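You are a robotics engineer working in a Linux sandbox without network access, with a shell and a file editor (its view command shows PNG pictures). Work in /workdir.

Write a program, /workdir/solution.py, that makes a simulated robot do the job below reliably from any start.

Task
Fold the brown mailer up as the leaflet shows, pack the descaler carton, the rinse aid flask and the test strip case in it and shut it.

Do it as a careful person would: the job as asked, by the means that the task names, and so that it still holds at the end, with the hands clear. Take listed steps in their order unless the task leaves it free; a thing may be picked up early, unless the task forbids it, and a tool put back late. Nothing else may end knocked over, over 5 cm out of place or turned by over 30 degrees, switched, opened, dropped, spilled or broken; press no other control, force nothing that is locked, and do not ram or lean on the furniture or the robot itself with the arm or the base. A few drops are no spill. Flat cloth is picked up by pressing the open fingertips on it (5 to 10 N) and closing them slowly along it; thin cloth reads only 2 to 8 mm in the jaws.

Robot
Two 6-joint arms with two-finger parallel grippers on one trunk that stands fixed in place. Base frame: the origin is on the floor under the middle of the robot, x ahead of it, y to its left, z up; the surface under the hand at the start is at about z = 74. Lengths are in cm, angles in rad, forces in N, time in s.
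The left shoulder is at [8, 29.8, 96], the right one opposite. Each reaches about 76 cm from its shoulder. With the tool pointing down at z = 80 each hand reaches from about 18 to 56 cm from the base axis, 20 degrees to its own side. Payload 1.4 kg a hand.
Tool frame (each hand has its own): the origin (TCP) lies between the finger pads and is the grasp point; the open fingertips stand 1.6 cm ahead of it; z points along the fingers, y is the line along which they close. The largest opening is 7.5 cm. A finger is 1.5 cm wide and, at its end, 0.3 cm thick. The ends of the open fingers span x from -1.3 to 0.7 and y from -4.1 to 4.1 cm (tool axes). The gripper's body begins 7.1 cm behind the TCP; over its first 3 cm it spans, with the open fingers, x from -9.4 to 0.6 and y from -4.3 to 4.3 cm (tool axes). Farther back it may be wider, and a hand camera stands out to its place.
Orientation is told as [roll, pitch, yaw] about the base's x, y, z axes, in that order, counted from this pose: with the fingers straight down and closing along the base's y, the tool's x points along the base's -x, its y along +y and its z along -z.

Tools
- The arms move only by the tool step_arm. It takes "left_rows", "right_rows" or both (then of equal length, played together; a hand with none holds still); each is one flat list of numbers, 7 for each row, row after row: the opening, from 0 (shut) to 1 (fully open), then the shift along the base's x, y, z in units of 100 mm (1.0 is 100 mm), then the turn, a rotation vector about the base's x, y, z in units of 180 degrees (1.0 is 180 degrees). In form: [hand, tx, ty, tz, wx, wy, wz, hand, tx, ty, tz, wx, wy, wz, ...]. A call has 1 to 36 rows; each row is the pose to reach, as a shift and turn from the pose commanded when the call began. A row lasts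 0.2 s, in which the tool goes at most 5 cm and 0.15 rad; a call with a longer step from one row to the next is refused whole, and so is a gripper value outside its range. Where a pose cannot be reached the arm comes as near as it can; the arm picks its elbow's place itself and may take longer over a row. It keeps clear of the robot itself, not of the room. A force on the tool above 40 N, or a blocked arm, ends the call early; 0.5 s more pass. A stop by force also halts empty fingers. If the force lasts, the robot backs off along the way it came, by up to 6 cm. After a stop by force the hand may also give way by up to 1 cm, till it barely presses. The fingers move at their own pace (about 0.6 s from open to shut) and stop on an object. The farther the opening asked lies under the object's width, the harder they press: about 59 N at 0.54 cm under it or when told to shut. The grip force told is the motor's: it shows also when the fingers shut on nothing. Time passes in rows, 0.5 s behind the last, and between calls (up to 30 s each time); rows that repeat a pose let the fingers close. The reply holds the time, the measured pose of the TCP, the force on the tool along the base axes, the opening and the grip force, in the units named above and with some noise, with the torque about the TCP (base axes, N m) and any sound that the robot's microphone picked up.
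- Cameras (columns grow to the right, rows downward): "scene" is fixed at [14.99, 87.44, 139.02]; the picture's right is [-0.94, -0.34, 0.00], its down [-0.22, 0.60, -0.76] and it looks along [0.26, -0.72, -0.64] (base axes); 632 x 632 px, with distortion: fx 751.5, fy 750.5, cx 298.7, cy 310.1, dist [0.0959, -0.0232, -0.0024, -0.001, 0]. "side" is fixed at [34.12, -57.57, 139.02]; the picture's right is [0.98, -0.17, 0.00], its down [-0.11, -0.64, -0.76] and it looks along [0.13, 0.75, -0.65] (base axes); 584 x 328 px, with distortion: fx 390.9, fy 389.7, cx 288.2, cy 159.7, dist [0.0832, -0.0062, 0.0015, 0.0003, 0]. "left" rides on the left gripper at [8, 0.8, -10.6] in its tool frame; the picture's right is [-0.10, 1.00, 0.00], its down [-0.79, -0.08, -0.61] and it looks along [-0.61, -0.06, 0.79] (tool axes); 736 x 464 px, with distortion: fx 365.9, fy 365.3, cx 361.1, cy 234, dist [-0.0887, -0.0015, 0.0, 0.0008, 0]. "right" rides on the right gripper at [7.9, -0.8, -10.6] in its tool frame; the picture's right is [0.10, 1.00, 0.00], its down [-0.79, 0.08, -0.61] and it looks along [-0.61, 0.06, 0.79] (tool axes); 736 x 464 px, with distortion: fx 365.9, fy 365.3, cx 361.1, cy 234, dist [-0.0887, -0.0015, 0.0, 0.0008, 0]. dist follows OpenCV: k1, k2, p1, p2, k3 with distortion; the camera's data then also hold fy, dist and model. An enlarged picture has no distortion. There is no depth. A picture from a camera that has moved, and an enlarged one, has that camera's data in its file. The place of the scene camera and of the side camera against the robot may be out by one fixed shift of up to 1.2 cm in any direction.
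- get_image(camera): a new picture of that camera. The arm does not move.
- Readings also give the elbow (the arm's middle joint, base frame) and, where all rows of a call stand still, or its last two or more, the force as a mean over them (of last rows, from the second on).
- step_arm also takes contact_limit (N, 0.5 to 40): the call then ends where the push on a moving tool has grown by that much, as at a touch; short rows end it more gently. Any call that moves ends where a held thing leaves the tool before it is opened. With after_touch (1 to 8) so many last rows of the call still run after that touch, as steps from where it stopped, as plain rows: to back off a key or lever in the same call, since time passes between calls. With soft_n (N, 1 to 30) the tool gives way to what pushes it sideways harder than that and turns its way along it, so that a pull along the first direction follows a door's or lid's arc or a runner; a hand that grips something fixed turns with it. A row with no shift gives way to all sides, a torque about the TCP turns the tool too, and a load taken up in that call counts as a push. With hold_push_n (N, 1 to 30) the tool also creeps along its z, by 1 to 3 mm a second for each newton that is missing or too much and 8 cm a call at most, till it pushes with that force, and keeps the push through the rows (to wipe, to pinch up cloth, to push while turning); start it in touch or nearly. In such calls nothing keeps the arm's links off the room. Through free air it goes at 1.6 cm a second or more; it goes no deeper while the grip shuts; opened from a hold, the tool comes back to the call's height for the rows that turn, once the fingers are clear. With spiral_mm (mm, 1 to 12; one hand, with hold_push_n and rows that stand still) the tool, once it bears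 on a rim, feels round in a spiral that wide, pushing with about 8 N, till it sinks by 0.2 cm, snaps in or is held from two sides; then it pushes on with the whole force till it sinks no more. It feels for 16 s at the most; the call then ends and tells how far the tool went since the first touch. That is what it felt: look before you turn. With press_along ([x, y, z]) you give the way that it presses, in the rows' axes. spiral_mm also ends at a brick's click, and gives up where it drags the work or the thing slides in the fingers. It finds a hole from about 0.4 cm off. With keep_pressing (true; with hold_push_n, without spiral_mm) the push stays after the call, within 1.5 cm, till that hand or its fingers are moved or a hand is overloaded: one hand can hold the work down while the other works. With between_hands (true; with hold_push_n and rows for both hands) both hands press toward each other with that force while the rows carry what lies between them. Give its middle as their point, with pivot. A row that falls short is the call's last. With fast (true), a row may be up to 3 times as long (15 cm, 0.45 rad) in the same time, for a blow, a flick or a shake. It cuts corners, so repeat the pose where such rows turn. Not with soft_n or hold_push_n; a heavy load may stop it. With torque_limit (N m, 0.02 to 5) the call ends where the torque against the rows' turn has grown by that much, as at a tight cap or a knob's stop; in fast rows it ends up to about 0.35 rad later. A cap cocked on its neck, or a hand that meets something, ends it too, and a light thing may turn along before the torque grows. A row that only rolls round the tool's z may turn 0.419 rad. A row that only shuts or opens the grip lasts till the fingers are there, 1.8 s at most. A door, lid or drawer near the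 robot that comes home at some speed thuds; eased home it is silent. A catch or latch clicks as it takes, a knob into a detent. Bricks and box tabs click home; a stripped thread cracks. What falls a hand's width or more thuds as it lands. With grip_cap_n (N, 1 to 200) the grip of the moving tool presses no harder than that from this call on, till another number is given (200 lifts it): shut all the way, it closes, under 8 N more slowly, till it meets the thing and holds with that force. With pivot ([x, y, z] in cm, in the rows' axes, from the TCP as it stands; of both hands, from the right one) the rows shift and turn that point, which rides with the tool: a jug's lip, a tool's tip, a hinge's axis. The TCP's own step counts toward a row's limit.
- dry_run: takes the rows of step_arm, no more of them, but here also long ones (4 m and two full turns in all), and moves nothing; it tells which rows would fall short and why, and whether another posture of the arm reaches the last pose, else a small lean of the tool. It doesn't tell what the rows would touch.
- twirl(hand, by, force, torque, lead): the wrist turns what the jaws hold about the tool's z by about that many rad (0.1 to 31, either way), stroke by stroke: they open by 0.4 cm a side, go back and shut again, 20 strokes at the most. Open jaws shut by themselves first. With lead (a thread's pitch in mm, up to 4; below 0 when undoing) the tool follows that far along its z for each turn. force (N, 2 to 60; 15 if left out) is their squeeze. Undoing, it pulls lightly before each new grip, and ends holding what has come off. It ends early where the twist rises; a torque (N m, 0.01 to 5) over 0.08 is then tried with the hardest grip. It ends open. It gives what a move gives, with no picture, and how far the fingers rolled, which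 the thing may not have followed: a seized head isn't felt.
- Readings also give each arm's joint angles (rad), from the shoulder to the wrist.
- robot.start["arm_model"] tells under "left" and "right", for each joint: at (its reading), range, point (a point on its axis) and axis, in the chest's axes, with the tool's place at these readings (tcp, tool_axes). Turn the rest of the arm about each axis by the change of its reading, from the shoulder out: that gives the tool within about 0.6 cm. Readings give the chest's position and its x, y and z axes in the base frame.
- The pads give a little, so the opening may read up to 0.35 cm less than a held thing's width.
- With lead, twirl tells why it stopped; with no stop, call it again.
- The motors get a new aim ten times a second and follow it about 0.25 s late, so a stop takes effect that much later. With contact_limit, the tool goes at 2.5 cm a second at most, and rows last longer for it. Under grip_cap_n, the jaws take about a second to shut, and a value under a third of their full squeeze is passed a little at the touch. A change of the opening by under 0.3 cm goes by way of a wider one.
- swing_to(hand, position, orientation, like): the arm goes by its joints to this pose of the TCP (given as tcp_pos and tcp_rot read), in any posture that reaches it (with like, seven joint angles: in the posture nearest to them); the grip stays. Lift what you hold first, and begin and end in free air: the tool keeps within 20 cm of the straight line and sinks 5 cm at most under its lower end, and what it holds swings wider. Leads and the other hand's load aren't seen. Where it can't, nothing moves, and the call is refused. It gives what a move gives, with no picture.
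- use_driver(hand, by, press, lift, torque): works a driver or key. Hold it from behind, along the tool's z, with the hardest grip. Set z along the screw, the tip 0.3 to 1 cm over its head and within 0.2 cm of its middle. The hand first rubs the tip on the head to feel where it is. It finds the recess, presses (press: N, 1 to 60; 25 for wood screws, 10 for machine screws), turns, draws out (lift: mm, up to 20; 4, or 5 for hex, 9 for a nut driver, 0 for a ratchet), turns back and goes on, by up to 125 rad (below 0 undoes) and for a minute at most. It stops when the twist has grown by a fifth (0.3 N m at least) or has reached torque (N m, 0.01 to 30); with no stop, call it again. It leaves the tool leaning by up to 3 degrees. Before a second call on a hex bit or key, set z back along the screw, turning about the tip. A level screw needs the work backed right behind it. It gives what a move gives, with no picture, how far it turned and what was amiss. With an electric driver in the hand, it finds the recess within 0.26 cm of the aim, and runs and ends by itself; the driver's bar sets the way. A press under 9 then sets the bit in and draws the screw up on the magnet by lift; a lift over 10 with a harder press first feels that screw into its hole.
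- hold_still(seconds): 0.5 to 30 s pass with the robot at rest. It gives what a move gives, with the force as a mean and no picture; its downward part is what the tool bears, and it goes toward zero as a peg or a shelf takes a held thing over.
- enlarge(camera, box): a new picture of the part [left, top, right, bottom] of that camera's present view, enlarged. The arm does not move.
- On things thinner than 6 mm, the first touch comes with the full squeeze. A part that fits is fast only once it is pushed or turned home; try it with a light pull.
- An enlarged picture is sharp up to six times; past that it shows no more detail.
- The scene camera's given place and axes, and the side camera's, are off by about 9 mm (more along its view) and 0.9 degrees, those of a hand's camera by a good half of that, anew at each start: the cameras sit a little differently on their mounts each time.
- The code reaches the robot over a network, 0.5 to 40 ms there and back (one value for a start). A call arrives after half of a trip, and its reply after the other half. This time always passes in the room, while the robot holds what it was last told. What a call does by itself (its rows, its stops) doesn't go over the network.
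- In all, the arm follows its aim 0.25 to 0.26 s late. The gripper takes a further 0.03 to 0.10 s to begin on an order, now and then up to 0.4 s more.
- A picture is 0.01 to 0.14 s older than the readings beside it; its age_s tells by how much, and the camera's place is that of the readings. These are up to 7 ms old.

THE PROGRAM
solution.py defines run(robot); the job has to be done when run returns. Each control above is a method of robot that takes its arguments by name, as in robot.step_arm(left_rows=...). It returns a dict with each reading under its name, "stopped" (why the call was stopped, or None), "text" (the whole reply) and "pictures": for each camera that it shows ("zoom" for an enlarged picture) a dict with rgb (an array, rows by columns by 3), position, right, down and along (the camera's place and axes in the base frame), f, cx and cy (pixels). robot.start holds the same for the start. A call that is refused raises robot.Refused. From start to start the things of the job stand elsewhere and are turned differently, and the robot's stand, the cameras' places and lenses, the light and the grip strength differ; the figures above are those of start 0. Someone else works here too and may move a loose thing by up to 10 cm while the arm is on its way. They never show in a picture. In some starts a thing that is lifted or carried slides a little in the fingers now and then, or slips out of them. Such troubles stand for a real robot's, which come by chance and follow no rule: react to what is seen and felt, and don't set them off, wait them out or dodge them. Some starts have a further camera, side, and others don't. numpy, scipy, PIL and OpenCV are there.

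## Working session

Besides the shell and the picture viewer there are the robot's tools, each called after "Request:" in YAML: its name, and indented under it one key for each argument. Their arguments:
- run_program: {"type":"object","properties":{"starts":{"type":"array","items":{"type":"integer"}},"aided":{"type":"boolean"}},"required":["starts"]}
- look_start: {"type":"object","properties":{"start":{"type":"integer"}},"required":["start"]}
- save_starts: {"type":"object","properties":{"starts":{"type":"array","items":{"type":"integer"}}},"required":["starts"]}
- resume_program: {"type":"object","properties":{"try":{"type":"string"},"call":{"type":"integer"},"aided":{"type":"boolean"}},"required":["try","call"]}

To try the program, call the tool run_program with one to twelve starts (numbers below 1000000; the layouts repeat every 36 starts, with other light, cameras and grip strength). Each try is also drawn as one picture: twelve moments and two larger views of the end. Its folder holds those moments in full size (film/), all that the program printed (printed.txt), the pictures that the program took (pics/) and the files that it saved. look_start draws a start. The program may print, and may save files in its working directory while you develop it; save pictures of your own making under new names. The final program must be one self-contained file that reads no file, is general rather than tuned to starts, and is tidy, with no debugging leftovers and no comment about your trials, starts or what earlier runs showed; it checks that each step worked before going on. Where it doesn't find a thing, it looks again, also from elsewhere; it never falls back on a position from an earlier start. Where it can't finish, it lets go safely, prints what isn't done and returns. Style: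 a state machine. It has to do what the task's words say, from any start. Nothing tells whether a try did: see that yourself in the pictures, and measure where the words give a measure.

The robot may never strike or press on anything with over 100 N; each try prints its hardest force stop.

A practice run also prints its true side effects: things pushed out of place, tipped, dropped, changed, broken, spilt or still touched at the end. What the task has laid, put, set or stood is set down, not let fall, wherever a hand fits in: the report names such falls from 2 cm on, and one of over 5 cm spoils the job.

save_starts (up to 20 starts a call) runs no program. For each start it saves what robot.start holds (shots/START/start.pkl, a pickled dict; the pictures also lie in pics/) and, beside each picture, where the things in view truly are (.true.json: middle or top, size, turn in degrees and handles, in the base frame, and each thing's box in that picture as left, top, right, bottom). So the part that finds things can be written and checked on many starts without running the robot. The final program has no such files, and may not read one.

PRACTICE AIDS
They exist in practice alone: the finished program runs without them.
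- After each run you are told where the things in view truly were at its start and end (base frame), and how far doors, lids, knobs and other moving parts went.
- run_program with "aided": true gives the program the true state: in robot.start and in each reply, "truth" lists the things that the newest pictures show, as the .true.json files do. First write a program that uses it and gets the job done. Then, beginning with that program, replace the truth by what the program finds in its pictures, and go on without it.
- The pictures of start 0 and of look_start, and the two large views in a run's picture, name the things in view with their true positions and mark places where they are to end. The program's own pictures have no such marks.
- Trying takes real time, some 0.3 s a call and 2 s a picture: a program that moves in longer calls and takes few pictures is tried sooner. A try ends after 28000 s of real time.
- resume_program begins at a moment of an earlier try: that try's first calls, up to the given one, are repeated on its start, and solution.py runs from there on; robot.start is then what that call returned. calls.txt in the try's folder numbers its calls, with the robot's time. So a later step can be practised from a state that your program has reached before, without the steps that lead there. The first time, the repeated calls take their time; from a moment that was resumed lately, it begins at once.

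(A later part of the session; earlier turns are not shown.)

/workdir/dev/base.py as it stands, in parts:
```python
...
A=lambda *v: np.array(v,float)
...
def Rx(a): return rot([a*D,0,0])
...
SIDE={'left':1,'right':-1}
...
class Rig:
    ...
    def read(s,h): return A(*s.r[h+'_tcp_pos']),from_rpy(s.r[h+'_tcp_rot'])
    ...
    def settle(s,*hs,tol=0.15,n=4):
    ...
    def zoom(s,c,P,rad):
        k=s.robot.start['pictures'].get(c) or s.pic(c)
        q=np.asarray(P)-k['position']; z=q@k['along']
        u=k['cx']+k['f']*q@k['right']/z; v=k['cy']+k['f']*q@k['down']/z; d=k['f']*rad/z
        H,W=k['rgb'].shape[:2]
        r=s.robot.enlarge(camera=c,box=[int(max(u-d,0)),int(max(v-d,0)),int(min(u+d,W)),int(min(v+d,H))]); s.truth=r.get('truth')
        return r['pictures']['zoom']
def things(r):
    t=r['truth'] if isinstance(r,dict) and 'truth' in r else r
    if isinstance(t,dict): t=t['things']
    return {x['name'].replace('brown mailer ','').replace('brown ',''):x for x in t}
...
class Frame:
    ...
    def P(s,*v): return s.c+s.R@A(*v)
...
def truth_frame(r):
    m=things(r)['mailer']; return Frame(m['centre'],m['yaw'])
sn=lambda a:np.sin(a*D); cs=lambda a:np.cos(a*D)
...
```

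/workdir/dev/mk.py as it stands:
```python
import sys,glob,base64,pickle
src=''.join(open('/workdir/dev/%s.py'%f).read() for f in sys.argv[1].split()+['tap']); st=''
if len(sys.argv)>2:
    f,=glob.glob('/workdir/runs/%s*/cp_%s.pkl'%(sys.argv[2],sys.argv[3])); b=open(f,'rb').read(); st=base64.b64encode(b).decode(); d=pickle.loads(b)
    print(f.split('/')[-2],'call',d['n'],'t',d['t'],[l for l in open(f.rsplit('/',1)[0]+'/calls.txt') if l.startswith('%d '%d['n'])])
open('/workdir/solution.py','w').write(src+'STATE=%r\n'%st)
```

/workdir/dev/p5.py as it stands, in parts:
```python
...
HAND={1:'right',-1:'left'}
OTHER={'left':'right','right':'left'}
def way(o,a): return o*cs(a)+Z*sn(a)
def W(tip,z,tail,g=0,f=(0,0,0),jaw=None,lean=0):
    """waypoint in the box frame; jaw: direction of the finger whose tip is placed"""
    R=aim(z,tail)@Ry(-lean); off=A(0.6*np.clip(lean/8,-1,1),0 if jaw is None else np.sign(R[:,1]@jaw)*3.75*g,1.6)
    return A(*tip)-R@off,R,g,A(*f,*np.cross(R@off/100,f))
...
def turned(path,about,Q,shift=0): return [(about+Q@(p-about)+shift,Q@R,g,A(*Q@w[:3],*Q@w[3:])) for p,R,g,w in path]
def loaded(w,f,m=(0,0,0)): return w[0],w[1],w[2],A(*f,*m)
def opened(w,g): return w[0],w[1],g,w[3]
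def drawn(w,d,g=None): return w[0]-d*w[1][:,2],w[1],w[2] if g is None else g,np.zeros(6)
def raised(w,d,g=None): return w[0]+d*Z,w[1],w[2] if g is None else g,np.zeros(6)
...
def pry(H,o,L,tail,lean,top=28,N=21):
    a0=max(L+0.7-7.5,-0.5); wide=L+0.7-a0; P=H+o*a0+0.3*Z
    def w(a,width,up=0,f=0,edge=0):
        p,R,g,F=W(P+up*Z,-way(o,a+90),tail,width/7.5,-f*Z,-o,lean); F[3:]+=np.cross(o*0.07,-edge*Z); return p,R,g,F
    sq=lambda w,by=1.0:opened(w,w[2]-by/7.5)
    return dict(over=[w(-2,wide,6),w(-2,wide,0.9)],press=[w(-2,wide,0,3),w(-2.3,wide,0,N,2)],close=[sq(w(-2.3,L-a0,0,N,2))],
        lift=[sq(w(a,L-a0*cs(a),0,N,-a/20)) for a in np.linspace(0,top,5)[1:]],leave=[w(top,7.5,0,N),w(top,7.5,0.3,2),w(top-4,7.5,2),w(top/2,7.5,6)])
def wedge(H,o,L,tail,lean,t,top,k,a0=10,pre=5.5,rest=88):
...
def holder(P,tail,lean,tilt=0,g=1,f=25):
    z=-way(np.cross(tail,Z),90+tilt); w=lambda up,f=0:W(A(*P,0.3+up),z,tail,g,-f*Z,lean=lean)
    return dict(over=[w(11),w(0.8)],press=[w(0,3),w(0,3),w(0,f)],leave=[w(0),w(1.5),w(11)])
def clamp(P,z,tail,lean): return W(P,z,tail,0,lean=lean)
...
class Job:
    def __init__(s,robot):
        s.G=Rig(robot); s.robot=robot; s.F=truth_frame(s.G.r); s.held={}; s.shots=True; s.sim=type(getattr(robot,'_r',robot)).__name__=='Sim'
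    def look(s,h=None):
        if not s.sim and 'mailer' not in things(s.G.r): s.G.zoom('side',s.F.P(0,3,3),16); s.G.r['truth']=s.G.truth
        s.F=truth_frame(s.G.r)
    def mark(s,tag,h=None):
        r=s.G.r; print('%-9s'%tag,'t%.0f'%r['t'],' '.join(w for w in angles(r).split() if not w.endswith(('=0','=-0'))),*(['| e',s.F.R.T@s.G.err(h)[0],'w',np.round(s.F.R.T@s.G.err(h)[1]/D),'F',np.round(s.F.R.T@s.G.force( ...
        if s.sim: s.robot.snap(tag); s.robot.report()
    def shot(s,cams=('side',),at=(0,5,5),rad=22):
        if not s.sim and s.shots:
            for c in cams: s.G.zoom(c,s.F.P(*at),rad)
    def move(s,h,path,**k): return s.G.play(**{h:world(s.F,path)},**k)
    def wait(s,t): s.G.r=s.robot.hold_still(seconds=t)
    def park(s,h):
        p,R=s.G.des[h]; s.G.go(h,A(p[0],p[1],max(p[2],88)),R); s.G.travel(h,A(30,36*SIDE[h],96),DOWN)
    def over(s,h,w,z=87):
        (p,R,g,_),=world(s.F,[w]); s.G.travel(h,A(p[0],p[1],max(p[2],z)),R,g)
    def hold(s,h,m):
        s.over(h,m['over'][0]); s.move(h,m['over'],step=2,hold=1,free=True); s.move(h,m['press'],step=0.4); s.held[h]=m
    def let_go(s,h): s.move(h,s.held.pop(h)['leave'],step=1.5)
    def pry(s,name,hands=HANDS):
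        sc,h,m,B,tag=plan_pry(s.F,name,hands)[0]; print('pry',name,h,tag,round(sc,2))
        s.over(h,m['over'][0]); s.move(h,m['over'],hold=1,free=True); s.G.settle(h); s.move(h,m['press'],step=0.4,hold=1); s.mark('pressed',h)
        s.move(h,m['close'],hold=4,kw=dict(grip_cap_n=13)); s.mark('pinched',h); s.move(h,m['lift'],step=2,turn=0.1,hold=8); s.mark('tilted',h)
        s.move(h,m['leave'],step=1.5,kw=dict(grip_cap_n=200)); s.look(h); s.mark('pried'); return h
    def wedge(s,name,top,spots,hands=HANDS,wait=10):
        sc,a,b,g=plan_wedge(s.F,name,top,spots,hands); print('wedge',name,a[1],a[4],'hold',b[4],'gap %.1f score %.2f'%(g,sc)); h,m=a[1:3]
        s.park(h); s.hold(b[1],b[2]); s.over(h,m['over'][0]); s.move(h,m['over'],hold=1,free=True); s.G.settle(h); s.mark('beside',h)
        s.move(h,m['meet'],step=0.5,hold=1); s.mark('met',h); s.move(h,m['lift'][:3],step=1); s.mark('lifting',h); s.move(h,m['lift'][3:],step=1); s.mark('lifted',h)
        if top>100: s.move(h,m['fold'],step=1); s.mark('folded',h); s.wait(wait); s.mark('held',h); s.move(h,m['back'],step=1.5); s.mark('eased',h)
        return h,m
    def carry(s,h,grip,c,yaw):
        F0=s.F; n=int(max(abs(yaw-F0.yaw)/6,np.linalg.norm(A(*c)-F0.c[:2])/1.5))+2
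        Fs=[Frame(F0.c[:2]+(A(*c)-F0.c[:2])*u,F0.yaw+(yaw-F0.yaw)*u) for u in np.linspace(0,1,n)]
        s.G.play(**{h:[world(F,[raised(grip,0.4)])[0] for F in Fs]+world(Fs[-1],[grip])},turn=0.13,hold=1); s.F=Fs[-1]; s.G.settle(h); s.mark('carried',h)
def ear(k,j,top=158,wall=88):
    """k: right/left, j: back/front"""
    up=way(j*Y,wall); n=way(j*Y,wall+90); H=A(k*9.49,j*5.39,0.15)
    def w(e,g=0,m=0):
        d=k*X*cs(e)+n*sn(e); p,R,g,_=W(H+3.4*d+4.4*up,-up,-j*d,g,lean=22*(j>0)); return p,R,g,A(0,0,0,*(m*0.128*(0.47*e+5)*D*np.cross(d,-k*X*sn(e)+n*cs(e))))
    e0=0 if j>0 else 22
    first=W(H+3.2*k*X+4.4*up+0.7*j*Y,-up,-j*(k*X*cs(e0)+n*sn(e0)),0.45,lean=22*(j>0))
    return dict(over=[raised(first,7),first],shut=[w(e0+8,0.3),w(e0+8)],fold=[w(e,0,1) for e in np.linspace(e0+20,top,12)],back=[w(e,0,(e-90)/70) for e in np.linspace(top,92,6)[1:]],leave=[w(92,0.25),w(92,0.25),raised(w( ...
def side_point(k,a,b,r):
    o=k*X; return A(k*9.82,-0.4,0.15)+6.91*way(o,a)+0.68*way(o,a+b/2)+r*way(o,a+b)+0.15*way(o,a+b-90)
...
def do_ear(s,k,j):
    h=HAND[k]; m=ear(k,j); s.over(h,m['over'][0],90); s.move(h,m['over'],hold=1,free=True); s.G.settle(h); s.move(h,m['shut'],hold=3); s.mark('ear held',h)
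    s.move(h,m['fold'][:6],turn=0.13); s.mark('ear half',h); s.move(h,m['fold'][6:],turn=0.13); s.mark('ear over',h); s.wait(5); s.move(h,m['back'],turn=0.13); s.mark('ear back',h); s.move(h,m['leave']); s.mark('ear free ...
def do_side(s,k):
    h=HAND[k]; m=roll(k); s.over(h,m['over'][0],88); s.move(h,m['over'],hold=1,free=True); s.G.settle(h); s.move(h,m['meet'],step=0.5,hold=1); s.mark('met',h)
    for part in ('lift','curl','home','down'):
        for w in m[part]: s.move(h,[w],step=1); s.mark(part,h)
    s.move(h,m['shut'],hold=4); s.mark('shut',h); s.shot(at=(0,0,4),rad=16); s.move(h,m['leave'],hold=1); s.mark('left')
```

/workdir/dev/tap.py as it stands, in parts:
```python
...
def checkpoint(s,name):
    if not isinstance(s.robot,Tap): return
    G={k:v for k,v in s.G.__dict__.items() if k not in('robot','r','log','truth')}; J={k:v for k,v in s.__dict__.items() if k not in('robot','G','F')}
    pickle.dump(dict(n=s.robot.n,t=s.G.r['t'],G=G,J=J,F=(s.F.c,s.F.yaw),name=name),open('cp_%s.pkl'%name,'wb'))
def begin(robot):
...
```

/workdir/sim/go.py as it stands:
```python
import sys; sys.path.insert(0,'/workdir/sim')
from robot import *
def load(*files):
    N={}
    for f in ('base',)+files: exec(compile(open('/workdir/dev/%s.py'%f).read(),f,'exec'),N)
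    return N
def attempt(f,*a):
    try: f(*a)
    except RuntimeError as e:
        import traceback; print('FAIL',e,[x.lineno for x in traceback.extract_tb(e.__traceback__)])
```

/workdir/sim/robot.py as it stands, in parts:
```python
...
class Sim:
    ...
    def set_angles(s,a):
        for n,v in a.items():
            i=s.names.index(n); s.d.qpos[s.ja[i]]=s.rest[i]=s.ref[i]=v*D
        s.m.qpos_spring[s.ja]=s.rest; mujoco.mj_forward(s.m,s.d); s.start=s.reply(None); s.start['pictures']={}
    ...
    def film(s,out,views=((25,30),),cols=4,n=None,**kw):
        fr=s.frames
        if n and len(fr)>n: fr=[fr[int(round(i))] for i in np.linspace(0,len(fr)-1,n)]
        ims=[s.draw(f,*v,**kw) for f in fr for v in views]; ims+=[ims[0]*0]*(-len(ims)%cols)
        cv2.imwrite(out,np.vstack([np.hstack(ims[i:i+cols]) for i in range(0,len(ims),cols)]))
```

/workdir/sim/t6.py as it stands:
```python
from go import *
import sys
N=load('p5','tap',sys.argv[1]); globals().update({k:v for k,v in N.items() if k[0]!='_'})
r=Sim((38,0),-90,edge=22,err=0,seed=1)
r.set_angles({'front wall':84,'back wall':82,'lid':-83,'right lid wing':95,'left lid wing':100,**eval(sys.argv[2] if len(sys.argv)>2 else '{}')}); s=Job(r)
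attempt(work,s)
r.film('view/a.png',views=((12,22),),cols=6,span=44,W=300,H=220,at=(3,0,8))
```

```bash
cd /workdir
python3 - <<'E'
s=open('/workdir/dev/p5.py').read()
a=s.index('def ear(k,j'); b=s.index('def side_point')
s=s[:a]+'''def ear(k,j,wall0=84,top=156,wall=89):
    """k: right/left, j: back/front"""
    H=A(k*9.49,j*5.39,0.15)
    def w(e,g=0,m=0,wall=wall,e_at=None,r=3.4,out=0):
        up=way(j*Y,wall); n=way(j*Y,wall+90); d=k*X*cs(e)+n*sn(e); d2=d if e_at is None else k*X*cs(e_at)+n*sn(e_at)
        p,R,g,_=W(H+r*d2+4.4*up-out*n,-up,-j*d,g,lean=22*(j>0)); return p,R,g,A(0,0,0,*(m*0.128*(0.47*e+5)*D*np.cross(d,-k*X*sn(e)+n*cs(e))))
    e0=0 if j>0 else 22
    first=w(e0,0.45,0,wall0,0,3.2,0.2*(j<0))
    return dict(over=[raised(first,7),first],shut=[w(e0+8,0.3,0,wall0),w(e0+8,0,0,wall0)],fold=[w(e,0,1) for e in np.linspace(e0+20,top,12)],back=[w(e,0,(e-90)/70) for e in np.linspace(top,92,6)[1:]],leave=[w(92,0.25),w(92,0.25),raised(w(92,0.25),7)])
'''+s[b:]
s=s.replace("h=HAND[k]; m=ear(k,j); s.over","h=HAND[k]; m=ear(k,j,s.ang['back wall' if j>0 else 'front wall']); s.over")
s=s.replace("s.held={}; s.shots=True;","s.held={}; s.ang={}; s.shots=True;")
s=s.replace('''        if not s.sim and 'mailer' not in things(s.G.r): s.G.zoom('side',s.F.P(0,3,3),16); s.G.r['truth']=s.G.truth
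        s.F=truth_frame(s.G.r)''','''        if not s.sim and ('mailer' not in things(s.G.r) or h=='all'):
            s.note(); s.G.zoom('side',s.F.P(0,3,3),12); s.G.r['truth']=s.G.truth
        s.F=truth_frame(s.G.r); s.note()
    def note(s): s.ang.update({n:t['now'] for n,t in things(s.G.r).items() if 'now' in t})''')
s=s.replace("r=s.G.r; print('%-9s'%tag","r=s.G.r; s.note(); print('%-9s'%tag")
s=s.replace("if not w.endswith(('=0','=-0')))","if not w.endswith(('=0','=-0','=1','=-1')))")
open('/workdir/dev/p5.py','w').write(s)
E
cat > dev/e14.py <<'E'
def place(s,c,h='left'):
    k=-SIDE[h]; a=s.ang.get('front wall',84); grip=clamp(A(4*k,-5.39,0.15)+4.5*way(-Y,a),-way(-Y,a),-k*X,0)
    s.over(h,drawn(grip,6,0.6)); s.move(h,[drawn(grip,6,0.6),opened(grip,0.6)],free=True); s.move(h,[grip],hold=4); s.mark('gripped',h)
    s.carry(h,grip,c,-90); s.move(h,[opened(grip,0.4)],hold=2); s.move(h,[drawn(grip,7,0.4)]); s.look('all'); s.mark('placed')
def wing(s,k,top=168):
    h=HAND[k]; s.pry(h+' lid wing',(h,))
    h,m=s.wedge(h+' lid wing',top,[((-k*x,y),0) for x in (3,6) for y in (15,17.5)],(h,),6); s.move(h,[drawn(m['back'][-1],6,0.6)]); s.let_go(OTHER[h]); s.park(OTHER[h]); s.park(h); s.look('all'); s.mark('wing'); s.shot()
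def crank_at(grip,w,l,down,u=1):
    C=A(0,12.3,0.15); Mw=u*0.38*(0.47*w+5)*D; Ml=u*0.35*(0.47*(w-l)+5)*D; top=A(0,5.39,0.15)+6.91*way(Y,w)
    p,=turned([grip],C,Rx(l),top-C); f=(Mw+Ml)/0.069*way(Y,w+90)-down*way(Y,w)
    return loaded(p,f,np.cross((top-p[0])/100*A(0,1,1),f)-Ml*X)
def back(s):
    h='right'; s.hold('left',holder((-6,-0.8),Y,22,g=0.2)); grip=clamp(A(8.72,16.3,2.0),-Z,Y,24)
    s.over(h,drawn(grip,7,0.6)); s.move(h,[drawn(grip,7,0.6),opened(grip,0.6)],free=True); s.G.settle(h); s.move(h,[grip],hold=4); s.mark('gripped',h)
    s.move(h,[crank_at(grip,*st) for st in ((15,0,0),(30,0,0),(50,0,0),(70,0,2),(90,0,4))],step=1); s.mark('crank 90',h)
    s.move(h,[crank_at(grip,*st) for st in ((100,2,6),(110,4,9))],step=1); s.mark('crank 110',h); s.let_go('left'); s.park('left'); s.mark('free',h); checkpoint(s,'crank110')
    for st in ((125,7,8),(138,10,6),(150,14,3),(158,18,2)): s.move(h,[crank_at(grip,*st)],step=1); s.mark('crank %d'%st[0],h)
    s.shot(); s.wait(10); s.mark('held',h)
    for w in (140,122,106,92): p=crank_at(grip,w,8+10*(w-90)/68,2+4*(w>100),(w-90)/68); s.move(h,[p],step=1); s.mark('ease %d'%w,h)
    s.move(h,[opened(loaded(p,(0,0,0)),0.5)],hold=2); s.move(h,[drawn(p,7,0.5)]); s.park(h); s.look('all'); s.mark('back'); checkpoint(s,'back')
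def ears(s,k):
    h=HAND[k]; s.hold(OTHER[h],holder((-k*20.5,0),Y,0,g=0.5) if 0 else holder((-k*20.5,0),-k*X,-10,g=1)); do_ear(s,k,1); s.look(); do_ear(s,k,-1); s.park(h); s.let_go(OTHER[h]); s.park(OTHER[h]); s.look('all'); s.mark('ears'); s.shot()
def work(s):
    if s.sim: s.park('left'); s.park('right')
    else: wing(s,-1); place(s,(37,0)); checkpoint(s,'wings'); back(s)
    s.note(); ears(s,1); checkpoint(s,'ears1'); ears(s,-1); checkpoint(s,'ears')
def run(robot): work(begin(robot))
E
sim/run sim/t6.py e14 "{'back wall':90}"
```

```text
ear held  t19 [38.0, -0.1, 74.3] y-90 t0 BW=88 FW=84 LLW=100 L=-85 RBE=8 RLW=95 | e [ 0.2  -0.04  0.11] w [-0.  0. -0.] F [-4. 12. -2.] g 0.12 7.3
ear half  t22 [37.8, 0.4, 74.3] y-92 t1 BW=92 FW=84 LLW=100 LOW=-2 L=-85 RBE=79 RLW=95 | e [ 0.29 -0.09 -0.31] w [-0. -0. -1.] F [ 6. -9.  3.] g 0.27 37.1
ear over  t25 [37.4, 0.6, 74.3] y-95 t1 BW=81 FW=84 LIW=2 LLW=100 LOW=-3 L=-85 RBE=141 RLW=95 | e [-1.23  0.55 -0.72] w [ 1.  4. -5.] F [ 12. -12.   3.] g 0.42 45.0
ear back  t33 [37.7, 1.0, 74.2] y-97 t0 BW=83 FW=84 LLW=100 L=-85 RBE=86 RLW=95 | e [ 0.22 -0.99 -1.01] w [-2. -1.  0.] F [-8. 10.  2.] g 0.25 34.9
ear free  t34 [37.7, 1.0, 74.2] y-97 t0 BW=84 FW=84 LLW=100 L=-85 RBE=81 RLW=95
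ear held  t40 [37.8, 1.0, 74.2] y-97 t0 BW=84 FW=84 LLW=100 L=-85 RBE=81 RFE=30 RLW=95 | e [-0.06 -0.18 -0.25] w [1. 0. 0.] F [ 4. -4.  4.] g 0.2 22.0
ear half  t43 [38.3, 1.8, 74.4] y-97 t1 BW=84 FW=88 LIW=2 LLW=100 LOW=-5 LWT=2 L=-85 RBE=81 RFE=93 RLW=95 | e [ 0.68 -0.51 -0.47] w [-1. -1.  1.] F [ 8. -9.  3.] g 0.26 34.8
ear over  t46 [38.3, 1.7, 74.4] y-95 t1 BW=84 FW=87 LIW=2 LLW=100 LOW=-5 LWT=2 L=-85 RBE=81 RFE=154 RLW=95 | e [ 0.76 -0.66 -0.5 ] w [-2. -1.  0.] F [-10.   7.   1.] g 0.23 29.2
ear back  t54 [38.0, 1.0, 74.2] y-97 t0 BW=84 FW=87 LLW=100 L=-85 RBE=81 RFE=92 RLW=95 | e [ 0.05 -1.23 -0.39] w [-3. -0. -0.] F [-8. 11.  0.] g 0.25 32.8
ear free  t55 [38.0, 1.0, 74.2] y-97 t0 BW=84 FW=84 LLW=100 L=-85 RBE=81 RFE=86 RLW=95
ears      t66 [38.1, 1.1, 74.1] y-97 t0 BW=84 FW=84 LLW=100 L=-85 RBE=81 RFE=86 RLW=95
ear held  t83 [38.1, 1.1, 74.3] y-97 t0 BW=84 FW=84 LBE=8 LLW=100 L=-85 RBE=81 RFE=86 RLW=95 | e [-0.21 -0.02  0.17] w [-0. -0.  0.] F [ 3. 13. -2.] g 0.12 7.0
ear half  t86 [37.6, 1.1, 74.2] y-95 t0 BW=92 FW=84 LBE=79 LLW=100 L=-85 RBE=81 RFE=86 RLW=95 | e [ 0.02  0.11 -0.22] w [ 0. -0.  1.] F [ -5. -10.   2.] g 0.25 35.7
ear over  t89 [37.1, 1.5, 74.2] y-91 t0 BW=79 FW=84 LBE=141 LLW=100 L=-85 RBE=81 RFE=86 RLW=95 ROW=-2 | e [ 2.1   0.73 -0.57] w [ 2. -6.  5.] F [-12. -13.   3.] g 0.43 45.0
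ear back  t96 [37.6, 0.9, 74.2] y-90 t0 BW=81 FW=84 LBE=87 LLW=100 L=-85 RBE=81 RFE=86 RLW=95 | e [ 0.44 -0.95 -0.91] w [-2.  0. -2.] F [ 3. 10.  1.] g 0.24 33.8
ear free  t98 [37.6, 0.9, 74.2] y-90 t0 BW=83 FW=84 LBE=81 LLW=100 L=-85 RBE=81 RFE=86 RLW=95
ear held  t104 [37.6, 0.9, 74.2] y-90 t0 BW=83 FW=84 LBE=81 LFE=30 LLW=100 L=-85 RBE=81 RFE=86 RLW=95 | e [ 0.21 -0.18 -0.16] w [ 0. -0. -0.] F [-4. -6.  3.] g 0.22 27.2
ear half  t107 [37.6, 1.0, 74.1] y-90 t0 BW=83 FW=90 LBE=81 LFE=94 LLW=100 L=-85 RBE=81 RFE=86 RLW=95 | e [ 0.04 -0.33 -0.3 ] w [-1. -0. -0.] F [ -7. -10.   3.] g 0.25 34.3
ear over  t110 [38.0, 1.2, 74.2] y-91 t0 BW=84 FW=87 LBE=81 LFE=155 LLW=100 L=-85 RBE=81 RFE=86 RLW=95 | e [ 0.01 -0.52 -0.45] w [-2. -0. -0.] F [8. 9. 0.] g 0.22 25.6
ear back  t118 [37.8, 1.5, 74.2] y-91 t0 BW=83 FW=86 LBE=81 LFE=92 LLW=100 L=-85 RBE=81 RFE=86 RLW=95 | e [ 0.58 -1.21 -0.56] w [-2. -0.  1.] F [ 3. 12.  2.] g 0.25 34.4
ear free  t119 [37.8, 1.5, 74.2] y-91 t0 BW=83 FW=84 LBE=81 LFE=86 LLW=100 L=-85 RBE=81 RFE=86 RLW=95
ears      t130 [37.9, 1.7, 74.1] y-90 t0 BW=83 FW=84 LBE=81 LFE=86 LLW=100 L=-85 RBE=81 RFE=86 RLW=95
```

```bash
cd /workdir && python3 - <<'E'
s=open('/workdir/dev/p5.py').read()
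s=s.replace("def ear(k,j,wall0=84,top=156,wall=89):","def ear(k,j,wall0=84,wall=89):").replace("    H=A(k*9.49,j*5.39,0.15)\n","    H=A(k*9.49,j*5.39,0.15); top=149 if j>0 else 155\n").replace("H+r*d2+4.4*up-out*n","H+r*d2+4.6*up-out*n").replace("s.mark('ear over',h); s.wait(5)","s.mark('ear over',h); s.wait(6.5+1.5*j)")
open('/workdir/dev/p5.py','w').write(s)
E
sim/run dev/mk.py "base p5 e14" 022 wing1
```

```text
022_start20 call 78 t 159.7 ['78 159.8 s enlarge\n']
```

Request:
resume_program:
  try: "022_start20"
  call: 78
  aided: true

```text
start 20: the program ran to its end; ended at 440 s after 140 calls; force stops 0; side effects: none; picture: runs/027_start20/film.png
truly, at the start (base frame, cm): brown mailer middle [41.6, -2.1, 74.1], turned -83.0 degrees; descaler carton middle [42.7, -38.3, 74.9], turned -108.0 degrees; brown mailer inside top [42.0, -2.0, 74.3], turned -83.0 degrees; rinse aid flask middle [62.6, 20.5, 75.0], turned 138.0 degrees; test strip case middle [63.7, -33.5, 74.8], turned 97.0 degrees; brown mailer right front ear middle [34.5, -15.0, 74.1], turned to -0.0 degrees (shut 90.0, open 0.0); brown mailer front wall middle [32.9, -3.2, 74.1], turned to -0.0 degrees (shut 90.0, open 0.0); brown mailer right outer wall middle [43.3, -15.3, 74.1], turned to -0.0 degrees (shut 90.0, open 0.0); brown mailer right wall top middle [43.7, -19.0, 74.1], turned to 0.0 degrees (shut 90.0, open 0.0); brown mailer right inner wall middle [44.2, -22.7, 74.1], turned to 0.0 degrees (shut 90.0, open 0.0); brown mailer right back ear middle [51.7, -12.8, 74.1], turned to 0.0 degrees (shut 90.0, open 0.0); brown mailer left inner wall middle [39.1, 18.6, 74.1], turned to 0.0 degrees (shut 90.0, open 0.0); cream pot middle [63.3, 61.0,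 77.1], turned 90.0 degrees; brown mailer left front ear middle [31.5, 8.6, 74.1], turned to -0.0 degrees (shut 90.0, open 0.0); brown mailer back wall middle [50.4, -1.0, 74.1], turned to -0.0 degrees (shut 90.0, open 0.0); brown mailer left wall top middle [39.5, 14.9, 74.1], turned to 0.0 degrees (shut 90.0, open 0.0)
truly, at the end (base frame, cm): brown mailer middle [34.9, -0.2, 74.1], turned -89.0 degrees; descaler carton middle [42.7, -38.3, 74.9], turned -108.0 degrees; brown mailer inside top [35.3, -0.2, 74.3], turned -89.0 degrees; rinse aid flask middle [62.6, 20.5, 75.0], turned 138.0 degrees; test strip case middle [63.7, -33.5, 74.8], turned 97.0 degrees; brown mailer left inner wall middle [34.6, 20.6, 74.3], turned to 0.3 degrees (shut 90.0, open 0.0); brown mailer right inner wall middle [35.1, -21.0, 74.2], turned to 0.7 degrees (shut 90.0, open 0.0); brown mailer left wall top middle [34.7, 16.9, 74.2], turned to -0.2 degrees (shut 90.0, open 0.0); brown mailer right wall top middle [35.1, -17.3, 74.2], turned to -0.7 degrees (shut 90.0, open 0.0); brown mailer left outer wall middle [34.7, 13.1, 74.2], turned to 0.6 degrees (shut 90.0, open 0.0); brown mailer right outer wall middle [35.1, -13.5, 74.2], turned to 0.1 degrees (shut 90.0, open 0.0); brown mailer right front ear middle [31.7, -9.7, 77.7], turned to 90.6 degrees (shut 90.0, open 0.0); brown mailer left front ear middle [31.4, 9.2, 77.7], turned to 90.6 degrees (shut 90.0, open 0.0); brown mailer left back ear middle [38.5, 9.4, 77.9], turned to 88.8 degrees (shut 90.0, open 0.0); brown mailer right back ear middle [38.8, -9.7, 77.9], turned to 88.4 degrees (shut 90.0, open 0.0); brown mailer left lid wing middle [47.2, 8.2, 82.6], turned to 100.7 degrees (shut 90.0, open 0.0)
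truly, parts that move: brown mailer right front ear turns from 90 (shut) to 0 (open) degrees: -0 at the start, -13.4 to 155.4 on the way, 90.6 at the end; brown mailer front wall turns from 90 (shut) to 0 (open) degrees: -0 at the start, -0 to 141.5 on the way, 84.3 at the end; brown mailer right outer wall turns from 90 (shut) to 0 (open) degrees: -0 at the start, -2.5 to 0.7 on the way, 0.1 at the end; brown mailer right wall top turns from 90 (shut) to 0 (open) degrees: 0 at the start, -0.7 to 0.8 on the way, -0.7 at the end; brown mailer right inner wall turns from 90 (shut) to 0 (open) degrees: 0 at the start, 0 to 1.2 on the way, 0.7 at the end; brown mailer right back ear turns from 90 (shut) to 0 (open) degrees: 0 at the start, -20.7 to 149.5 on the way, 88.4 at the end; brown mailer left inner wall turns from 90 (shut) to 0 (open) degrees: 0 at the start, 0 to 1.1 on the way, 0.3 at the end; brown mailer left front ear turns from 90 (shut) to 0 (open) degrees: -0 at the start, -13.4 to 155.3 on the way, 90.6 at the end
34.8, -0.2, 74.2] y-89.0 t0 BW=89 LBE=-9 L=-87 RBE=148 RLW=92 | e [-0.01 -0.02 -0.47] w [ 0. -0. -1.] F [ 1. -3.  2.] g 0.2 55.0
ear back  t328 [34.8, -0.2, 74.2] y-89.0 t0 BW=89 LBE=-9 RBE=94 RLW=92 | e [ 0.12 -0.21 -0.4 ] w [-0. -0.  2.] F [-2.  2.  0.] g 0.2 55.0
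ear free  t330 [34.8, -0.2, 74.2] y-89.0 t0 BW=78 LBE=-9 L=-87 RBE=89 RLW=92
ear held  t340 [34.8, -0.2, 74.2] y-89.0 t0 FW=83 LBE=-9 RBE=88 RFE=30 | e [0.05 0.09 0.12] w [1. 0. 0.] F [ 1. -1.  1.] g 0.22 55.4
ear half  t343 [34.8, -0.2, 74.2] y-89.0 t0 BW=77 FW=89 LBE=-9 RBE=88 RFE=92 | e [0.05 0.14 0.11] w [ 1. -0.  1.] F [ 1. -3. -1.] g 0.22 54.9
ear over  t346 [34.8, -0.2, 74.2] y-89.0 t0 BW=77 FW=89 LBE=-9 RBE=88 RFE=154 | e [ 0.18 -0.05  0.04] w [ 0. -1.  1.] F [-3.  1. -1.] g 0.22 54.8
ear back  t354 [34.8, -0.2, 74.2] y-89.0 t0 BW=77 FW=89 LBE=-9 LOW=-2 RBE=88 RFE=94 | e [ 0.14 -0.1   0.04] w [-0. -1. -2.] F [-1.  3. -1.] g 0.22 54.9
ear free  t355 [34.8, -0.2, 74.2] y-89.0 t0 FW=84 LBE=-9 RBE=88 RFE=91 RLW=92
ears      t366 [34.8, -0.2, 74.1] y-89.0 t0 LBE=-9 LLW=101 RBE=88 RFE=91
ear held  t385 [34.8, -0.2, 74.2] y-89.0 t0 LBE=8 LLW=101 RBE=88 RFE=91 | e [-0.12 -0.17 -0.23] w [-0.  0. -0.] F [0. 4. 0.] g 0.2 55.3
ear half  t388 [34.8, -0.2, 74.2] y-89.0 t0 BW=89 LBE=77 LLW=101 RBE=88 RFE=91 | e [ 0.   -0.2  -0.22] w [-0.  0.  2.] F [-2. -3.  2.] g 0.2 55.2
ear over  t391 [34.8, -0.2, 74.2] y-89.0 t0 BW=89 LBE=148 LLW=101 L=-86 RBE=88 RFE=91 | e [ 0.05 -0.09 -0.27] w [ 0. -0.  1.] F [-2. -3.  2.] g 0.22 55.3
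ear back  t402 [34.8, -0.2, 74.2] y-89.0 t0 BW=89 LBE=94 LLW=101 RBE=88 RFE=91 | e [-0.02 -0.22 -0.26] w [-1.  0. -2.] F [1. 2. 0.] g 0.22 54.9
ear free  t404 [34.8, -0.2, 74.2] y-89.0 t0 BW=78 LBE=89 LLW=101 L=-86 RBE=88 RFE=91
ear held  t413 [34.9, -0.2, 74.3] y-89.0 t1 FW=85 LBE=89 LFE=30 RBE=88 RFE=91 ROW=-2 | e [-0.16 -0.06 -0.07] w [1. 0. 0.] F [-0. -3. -1.] g 0.2 55.2
ear half  t416 [34.9, -0.2, 74.2] y-89.0 t0 BW=77 FW=90 LBE=89 LFE=92 RBE=88 RFE=91 | e [ 0.08  0.19 -0.22] w [ 0.  0. -1.] F [-2. -3.  0.] g 0.2 55.3
ear over  t419 [34.9, -0.2, 74.3] y-89.0 t1 BW=77 FW=90 LBE=89 LFE=154 RBE=88 RFE=91 | e [ 0.18 -0.12 -0.51] w [ 0.  0. -1.] F [1. 1. 2.] g 0.21 54.9
ear back  t427 [34.9, -0.2, 74.2] y-89.0 t0 BW=77 FW=90 LBE=89 LFE=94 RBE=88 RFE=91 | e [-0.01  0.13 -0.2 ] w [0. 0. 2.] F [1. 3. 1.] g 0.21 55.3
ear free  t428 [34.9, -0.2, 74.2] y-89.0 t0 BW=77 FW=84 LBE=89 LFE=91 LLW=101 RBE=88 RFE=91
ears      t440 [34.9, -0.2, 74.1] y-89.0 t0 LBE=89 LFE=91 RBE=88 RFE=91 RLW=92
```

```bash
cd /workdir && cut -c1-200 runs/027_start20/printed.txt | head -34; ls runs/027_start20/pics
```

```text
resumed wing1 159.7 159.8
pry left lid wing left (0, -1, 30, 30) 0.48
pressed   t170 [34.2, 0.2, 74.2] y-90.0 t0 RLW=102 | e [0.32 0.91 0.54] w [ 2. -1.  0.] F [ 1. -2. 23.] g 7.18 0.1
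pinched   t172 [34.2, 0.4, 74.2] y-90.0 t0 RLW=102 | e [0.41 0.93 0.65] w [ 3. -1.  0.] F [-3. -4. 25.] g 6.62 14.3
tilted    t176 [34.3, 0.4, 74.2] y-90.0 t0 LLW=12 RLW=102 | e [0.39 0.5  0.34] w [ 2. -1. -0.] F [ 1. -0. 22.] g 5.35 0.1
pried     t179 [34.2, 0.4, 74.2] y-90.0 t0 LLW=12 RLW=102
wedge left lid wing left (0, -1, 15, 32) hold ((6, 15), 180, 30) gap 6.1 score 1.09
beside    t199 [34.2, 0.4, 74.2] y-90.0 t0 LLW=12 RLW=82 | e [ 0.11  0.03 -0.04] w [ 0.  0. -0.] F [-0.  1.  1.] g 0.02 42.5
met       t201 [34.2, 0.4, 74.2] y-90.0 t0 LLW=12 RLW=82 | e [-0.15  0.01  0.01] w [-0.  0.  0.] F [-6. -1. -1.] g 0.02 42.5
lifting   t202 [34.2, 0.4, 74.2] y-90.0 t0 LLW=38 RLW=82 | e [0.05 0.02 0.26] w [0. 0. 0.] F [-5. -1. -0.] g 0.02 42.3
lifted    t204 [34.2, 0.4, 74.2] y-90.0 t0 LLW=85 RLW=82 | e [0.03 0.56 0.8 ] w [ 1. -0.  1.] F [-2. -2. -1.] g 0.02 41.9
folded    t207 [34.2, 0.4, 74.2] y-90.0 t0 LLW=172 RLW=82 | e [1.01 0.89 0.52] w [ 2. -2. -0.] F [-4. -6. 10.] g 0.02 42.3
held      t214 [34.3, 0.3, 74.2] y-90.0 t0 LLW=172 RLW=82 | e [1.01 0.9  0.5 ] w [ 2. -2. -0.] F [-4. -5. 11.] g 0.02 42.3
eased     t216 [34.3, 0.3, 74.2] y-90.0 t0 LLW=103 RLW=82 | e [-0.14 -0.1  -0.16] w [-0.  0. -0.] F [ 0.  4. -2.] g 0.02 42.3
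wing      t229 [34.3, 0.3, 74.2] y-90.0 t0 LLW=102
gripped   t237 [34.1, 0.4, 74.2] y-90.0 t0 FW=84 | e [-0.25  0.04  0.15] w [-0.  0. -0.] F [ 1. -1.  5.] g 0.2 54.9
carried   t240 [37.0, 0.5, 74.3] y-90.0 t1 FW=83 | e [ 0.08  0.03 -0.1 ] w [ 0. -0. -0.] F [-4. -1. -0.] g 0.2 55.3
placed    t242 [37.0, 0.5, 74.2] y-90.0 t0 FW=83
gripped   t257 [37.0, 0.5, 74.1] y-90.0 t0 FW=83 RLW=90 | e [ 0.09 -0.05 -0.05] w [-0. -0.  0.] F [-2.  2. -1.] g 0.21 55.1
crank 90  t260 [36.1, 0.1, 74.1] y-95.0 t0 BW=77 FW=83 L=-78 RLW=92 | e [-0.86  0.58  0.34] w [2. 1. 3.] F [-1.  9.  4.] g 0.23 55.2
crank 110 t262 [36.1, 0.1, 74.1] y-95.0 t0 BW=100 FW=83 LLW=105 L=-97 RLW=90 | e [-0.8   0.88  0.18] w [ 3. -0.  3.] F [ 0.  9. 12.] g 0.23 54.8
free      t268 [33.9, -0.6, 74.1] y-90.0 t0 BW=127 FW=83 LLW=101 L=-132 RLW=92 | e [-0.88  4.7   1.84] w [10.  2. -1.] F [-1.  2.  6.] g 0.19 54.5
crank 125 t269 [33.6, -0.9, 74.1] y-89.0 t0 BW=138 FW=83 LLW=101 L=-140 RBE=-2 RLW=92 | e [-1.05  4.14  1.88] w [10.  2. -1.] F [-2.  3. 11.] g 0.19 54.6
crank 138 t270 [33.5, -0.9, 74.1] y-89.0 t0 BW=141 FW=83 LLW=101 L=-138 RBE=-6 RLW=92 | e [-1.06  3.36  1.02] w [ 8.  2. -2.] F [-1.  2. 15.] g 0.19 55.0
crank 150 t271 [33.5, -0.9, 74.1] y-89.0 t0 BW=144 FW=83 LLW=101 L=-140 RBE=-13 RLW=92 | e [-0.96  2.55  0.35] w [ 7.  2. -2.] F [-1.  2. 18.] g 0.21 54.4
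crank 158 t272 [33.5, -0.9, 74.1] y-89.0 t0 BW=145 FW=83 LLW=101 L=-140 RBE=-17 RLW=93 | e [-0.96  2.01 -0.07] w [ 5.  2. -1.] F [ 2. -1. 22.] g 0.21 54.9
held      t282 [33.6, -0.9, 74.1] y-89.0 t0 BW=145 FW=83 LLW=101 L=-140 RBE=-21 RLW=93 | e [-0.88  2.01 -0.06] w [ 4.  2. -1.] F [ 1. -2. 20.] g 0.2 54.9
ease 140  t283 [33.6, -0.9, 74.1] y-89.0 t0 BW=141 FW=83 LLW=101 L=-140 RBE=-16 RLW=93 | e [-1.13  2.49  1.37] w [ 6.  3. -1.] F [ 1. -1.  4.] g 0.2 54.7
ease 122  t285 [33.6, -0.9, 74.1] y-88.0 t0 BW=135 FW=83 LLW=101 L=-140 RBE=-9 RLW=94 | e [-1.11  3.44  2.47] w [ 8.  4. -1.] F [ 1. -4.  5.] g 0.2 54.8
ease 106  t286 [34.8, -0.7, 74.2] y-89.0 t0 BW=112 FW=83 LLW=101 L=-116 RBE=-9 RLW=93 | e [-0.94  2.    1.55] w [ 5.  3. -1.] F [ 2. -4.  6.] g 0.2 55.0
ease 92   t287 [34.8, -0.2, 74.2] y-89.0 t0 BW=85 FW=83 LLW=101 L=-88 RBE=-9 RLW=92 | e [-0.48  0.74  0.98] w [ 2.  2. -0.] F [ 2. -2. -1.] g 0.2 55.0
back      t292 [34.7, -0.2, 74.2] y-89.0 t0 LBE=-9 LLW=101 RBE=-9
ear held  t312 [34.8, -0.2, 74.2] y-89.0 t0 LBE=-9 RBE=8 RLW=92 | e [ 0.22 -0.15 -0.37] w [-0. -1.  0.] F [-1.  3.  1.] g 0.2 54.9
ear half  t314 [34.8, -0.2, 74.2] y-89.0 t0 BW=88 LBE=-9 RBE=77 RLW=92 | e [ 0.11 -0.15 -0.38] w [-0. -0. -2.] F [ 2. -3.  3.] g 0.2 54.7
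101_zoom.json
101_zoom.png
139_side.json
139_side.png
140_zoom.json
140_zoom.png
141_side.json
141_side.png
142_zoom.json
142_zoom.png
151_side.json
151_side.png
152_zoom.json
152_zoom.png
172_side.json
172_side.png
173_zoom.json
173_zoom.png
184_side.json
184_side.png
185_zoom.json
185_zoom.png
220_side.json
220_side.png
221_zoom.json
221_zoom.png
222_side.json
222_side.png
223_zoom.json
223_zoom.png
256_side.json
256_side.png
257_zoom.json
257_zoom.png
258_side.json
258_side.png
259_zoom.json
259_zoom.png
```

```bash
cd /workdir
cat > dev/e15.py <<'E'
def side(s,k):
    h=HAND[k]; s.pry(h+' inner wall',(h,)); s.park(h); s.hold(OTHER[h],holder((-5*k,-1),Y,22,tilt=8*k,g=0)); s.look(); checkpoint(s,'h%d'%k); do_side(s,k); s.let_go(OTHER[h]); s.park(OTHER[h]); s.park(h); s.look('all'); s.mark('side'); checkpoint(s,'side%d'%k)
def work(s):
    if s.sim: s.park('left'); s.park('right')
    else: place(s,(38.5,0)); s.park('left')
    side(s,1)
E
sed -i 's/^def run(robot).*//' dev/e14.py; echo 'def run(robot): work(begin(robot))' >> dev/e15.py
cat > sim/t6.py <<'E'
from go import *
import sys
N=load('p5','tap',*sys.argv[1].split()); globals().update({k:v for k,v in N.items() if k[0]!='_'})
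r=Sim((38,0),-90,edge=22,err=0,seed=1)
r.set_angles({'front wall':84,'back wall':82,'lid':-83,'right lid wing':95,'left lid wing':100,**{a+b:89 for a in ('left ','right ') for b in ('front ear','back ear')},**eval(sys.argv[2] if len(sys.argv)>2 else '{}')}); s=Job(r)
attempt(work,s)
r.film('view/a.png',views=((12,22),),cols=6,span=44,W=300,H=220,at=(3,0,8))
E
sim/run sim/t6.py "e14 e15" | cut -c1-220
```

```text
pry right inner wall right (0, 1, 0, 30) 1.0
pressed   t10 [38.0, 0.0, 74.1] y-90 t0 BW=79 FW=84 LBE=89 LFE=89 LLW=100 L=-85 RBE=89 RFE=89 RLW=95 | e [0.01 0.23 0.  ] w [ 0.  0. -0.] F [-1.  2. 26.] g 7.5 0
pinched   t11 [38.0, -0.2, 74.1] y-90 t0 BW=79 FW=84 LBE=89 LFE=89 LLW=100 L=-85 RBE=89 RFE=89 RLW=95 | e [-0.36  0.24 -0.  ] w [ 0.  0. -0.] F [ 4. -6. 26.] g 6.14 13.0
tilted    t15 [38.0, -0.2, 74.2] y-90 t0 BW=79 FW=84 LBE=89 LFE=89 LLW=100 L=-85 RBE=89 RFE=89 RIW=5 RLW=95 RWT=-5 | e [-0.35  0.2   0.11] w [ 0.  1. -0.] F [  8. -12.  23.] g 5.79 0
pried     t17 [38.0, -0.1, 74.1] y-90 t0 BW=79 FW=84 LBE=89 LFE=89 LLW=100 L=-85 RBE=89 RFE=89 RIW=10 RLW=95
met       t32 [37.0, 0.7, 74.1] y-90 t0 BW=79 FW=84 LBE=89 LFE=89 LLW=100 L=-85 RBE=89 RFE=89 RIW=11 RLW=95 | e [ 0.66  0.24 -0.29] w [ 0. -2. -0.] F [ 5.  9. -6.] g 0.08 0
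lift      t34 [36.7, 0.8, 74.1] y-91 t0 BW=79 FW=84 LBE=89 LFE=89 LLW=100 L=-85 RBE=89 RFE=89 RIW=10 RLW=95 RWT=5 | e [ 1.    0.32 -0.32] w [ 1. -2. -1.] F [ 0. -1. -8.] g 0.08 0.0
lift      t35 [36.5, 0.9, 74.1] y-91 t0 BW=79 FW=84 LBE=89 LFE=89 LLW=100 L=-85 RBE=89 RFE=89 RIW=10 RLW=95 RWT=5 | e [ 1.11  0.31 -0.42] w [ 0. -3. -1.] F [ 1. -0. -8.] g 0.08 0.0
lift      t36 [36.4, 1.0, 74.1] y-91 t0 BW=79 FW=84 LBE=89 LFE=89 LLW=100 L=-85 RBE=89 RFE=89 RIW=10 RLW=95 RWT=5 | e [ 0.89  0.31 -0.3 ] w [ 0. -2. -1.] F [ 1.  0. -8.] g 0.08 0
lift      t37 [36.2, 1.1, 74.1] y-91 t0 BW=79 FW=84 LBE=89 LFE=89 LLW=100 L=-85 RBE=89 RFE=89 RIW=10 RLW=95 RWT=5 | e [ 0.65  0.13 -0.27] w [ 0. -2. -1.] F [ 2.  1. -7.] g 0.08 0.0
curl      t38 [36.1, 1.2, 74.1] y-91 t0 BW=79 FW=84 LBE=89 LFE=89 LLW=100 L=-85 RBE=89 RFE=89 RIW=10 RLW=95 RWT=5 | e [ 0.87  0.05 -0.49] w [-0. -2. -1.] F [ 2.  1. -6.] g 0.08 0
curl      t39 [35.9, 1.3, 74.1] y-91 t0 BW=79 FW=84 LBE=89 LFE=89 LLW=100 L=-85 RBE=89 RFE=89 RIW=10 RLW=95 RWT=5 | e [ 1.01  0.05 -0.65] w [-0. -2. -1.] F [ 1.  1. -6.] g 0.08 0.0
curl      t40 [35.8, 1.4, 74.1] y-91 t0 BW=79 FW=84 LBE=89 LFE=89 LLW=100 L=-85 RBE=89 RFE=89 RIW=10 RLW=95 RWT=5 | e [0.43 0.62 0.17] w [ 1. -1. -1.] F [2. 0. 8.] g 3.0 0.0
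curl      t41 [35.7, 1.4, 74.1] y-91 t0 BW=79 FW=84 LBE=89 LFE=89 LLW=100 L=-85 RBE=89 RFE=89 RIW=10 RLW=95 RWT=5 | e [0.1  0.68 0.51] w [ 1.  0. -1.] F [2. 1. 8.] g 7.5 0
curl      t42 [35.6, 1.5, 74.1] y-91 t0 BW=79 FW=84 LBE=89 LFE=89 LLW=100 L=-85 RBE=89 RFE=89 RIW=10 RLW=95 RWT=5 | e [-0.17  0.74  0.73] w [ 2.  1. -0.] F [ 4. -9.  6.] g 7.5 0.0
home      t43 [35.5, 1.6, 74.1] y-91 t0 BW=79 FW=84 LBE=89 LFE=89 LLW=100 L=-85 RBE=89 RFE=89 RIW=10 RLW=95 RWT=5 | e [-0.48  0.51  0.75] w [1. 2. 0.] F [ 1. -0. -8.] g 4.5 0.0
down      t44 [35.4, 1.6, 74.1] y-91 t0 BW=79 FW=84 LBE=89 LFE=89 LLW=100 L=-85 RBE=89 RFE=89 RIW=10 RLW=95 RWT=5 | e [-0.76  0.89  1.04] w [2. 2. 0.] F [  5. -10.   4.] g 3.89 0
down      t45 [35.3, 1.7, 74.1] y-91 t0 BW=79 FW=84 LBE=89 LFE=89 LLW=100 L=-85 RBE=87 RFE=89 RIW=10 RLW=95 RWT=5 | e [-0.65  0.86  0.89] w [ 2.  2. -0.] F [ 6. -9.  3.] g 3.14 0.1
down      t46 [35.2, 1.7, 74.1] y-91 t0 BW=79 FW=84 LBE=89 LFE=89 LLW=100 L=-85 RBE=85 RFE=89 RIW=10 RLW=95 RWT=5 | e [-0.26  0.49  0.49] w [ 1.  1. -0.] F [ 7. -9.  3.] g 2.21 0.0
down      t47 [35.1, 1.7, 74.1] y-91 t0 BW=77 FW=84 LBE=89 LFE=89 LLW=100 L=-85 RBE=79 RFE=89 RIW=10 RLW=95 RWT=5 | e [0.18 0.15 0.13] w [ 0. -0. -1.] F [ 8. -9.  3.] g 1.26 0.3
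shut      t48 [35.2, 1.0, 74.1] y-93 t0 BW=78 FW=84 LBE=89 LFE=89 LLW=100 L=-85 RBE=86 RFE=89 RIW=10 RLW=95 RWT=5 | e [ 0.57  0.42 -0.24] w [ 1. -1. -1.] F [ 2. -4.  5.] g 0.24 30.4
left      t50 [35.0, 1.1, 74.1] y-93 t0 BW=78 FW=84 LBE=89 LFE=89 LLW=100 L=-85 RBE=83 RFE=89 RIW=10 RLW=95 RWT=5
side      t60 [35.1, 1.1, 74.1] y-93 t0 BW=78 FW=84 LBE=89 LFE=89 LLW=100 L=-85 RBE=83 RFE=89 RIW=10 RLW=95 RWT=5
```

```bash
cd /workdir && sim/run dev/mk.py "base p5 e14 e15" 027 ears
```

```text
027_start20 call 218 t 439.8 ['218 439.8 s enlarge\n']
```

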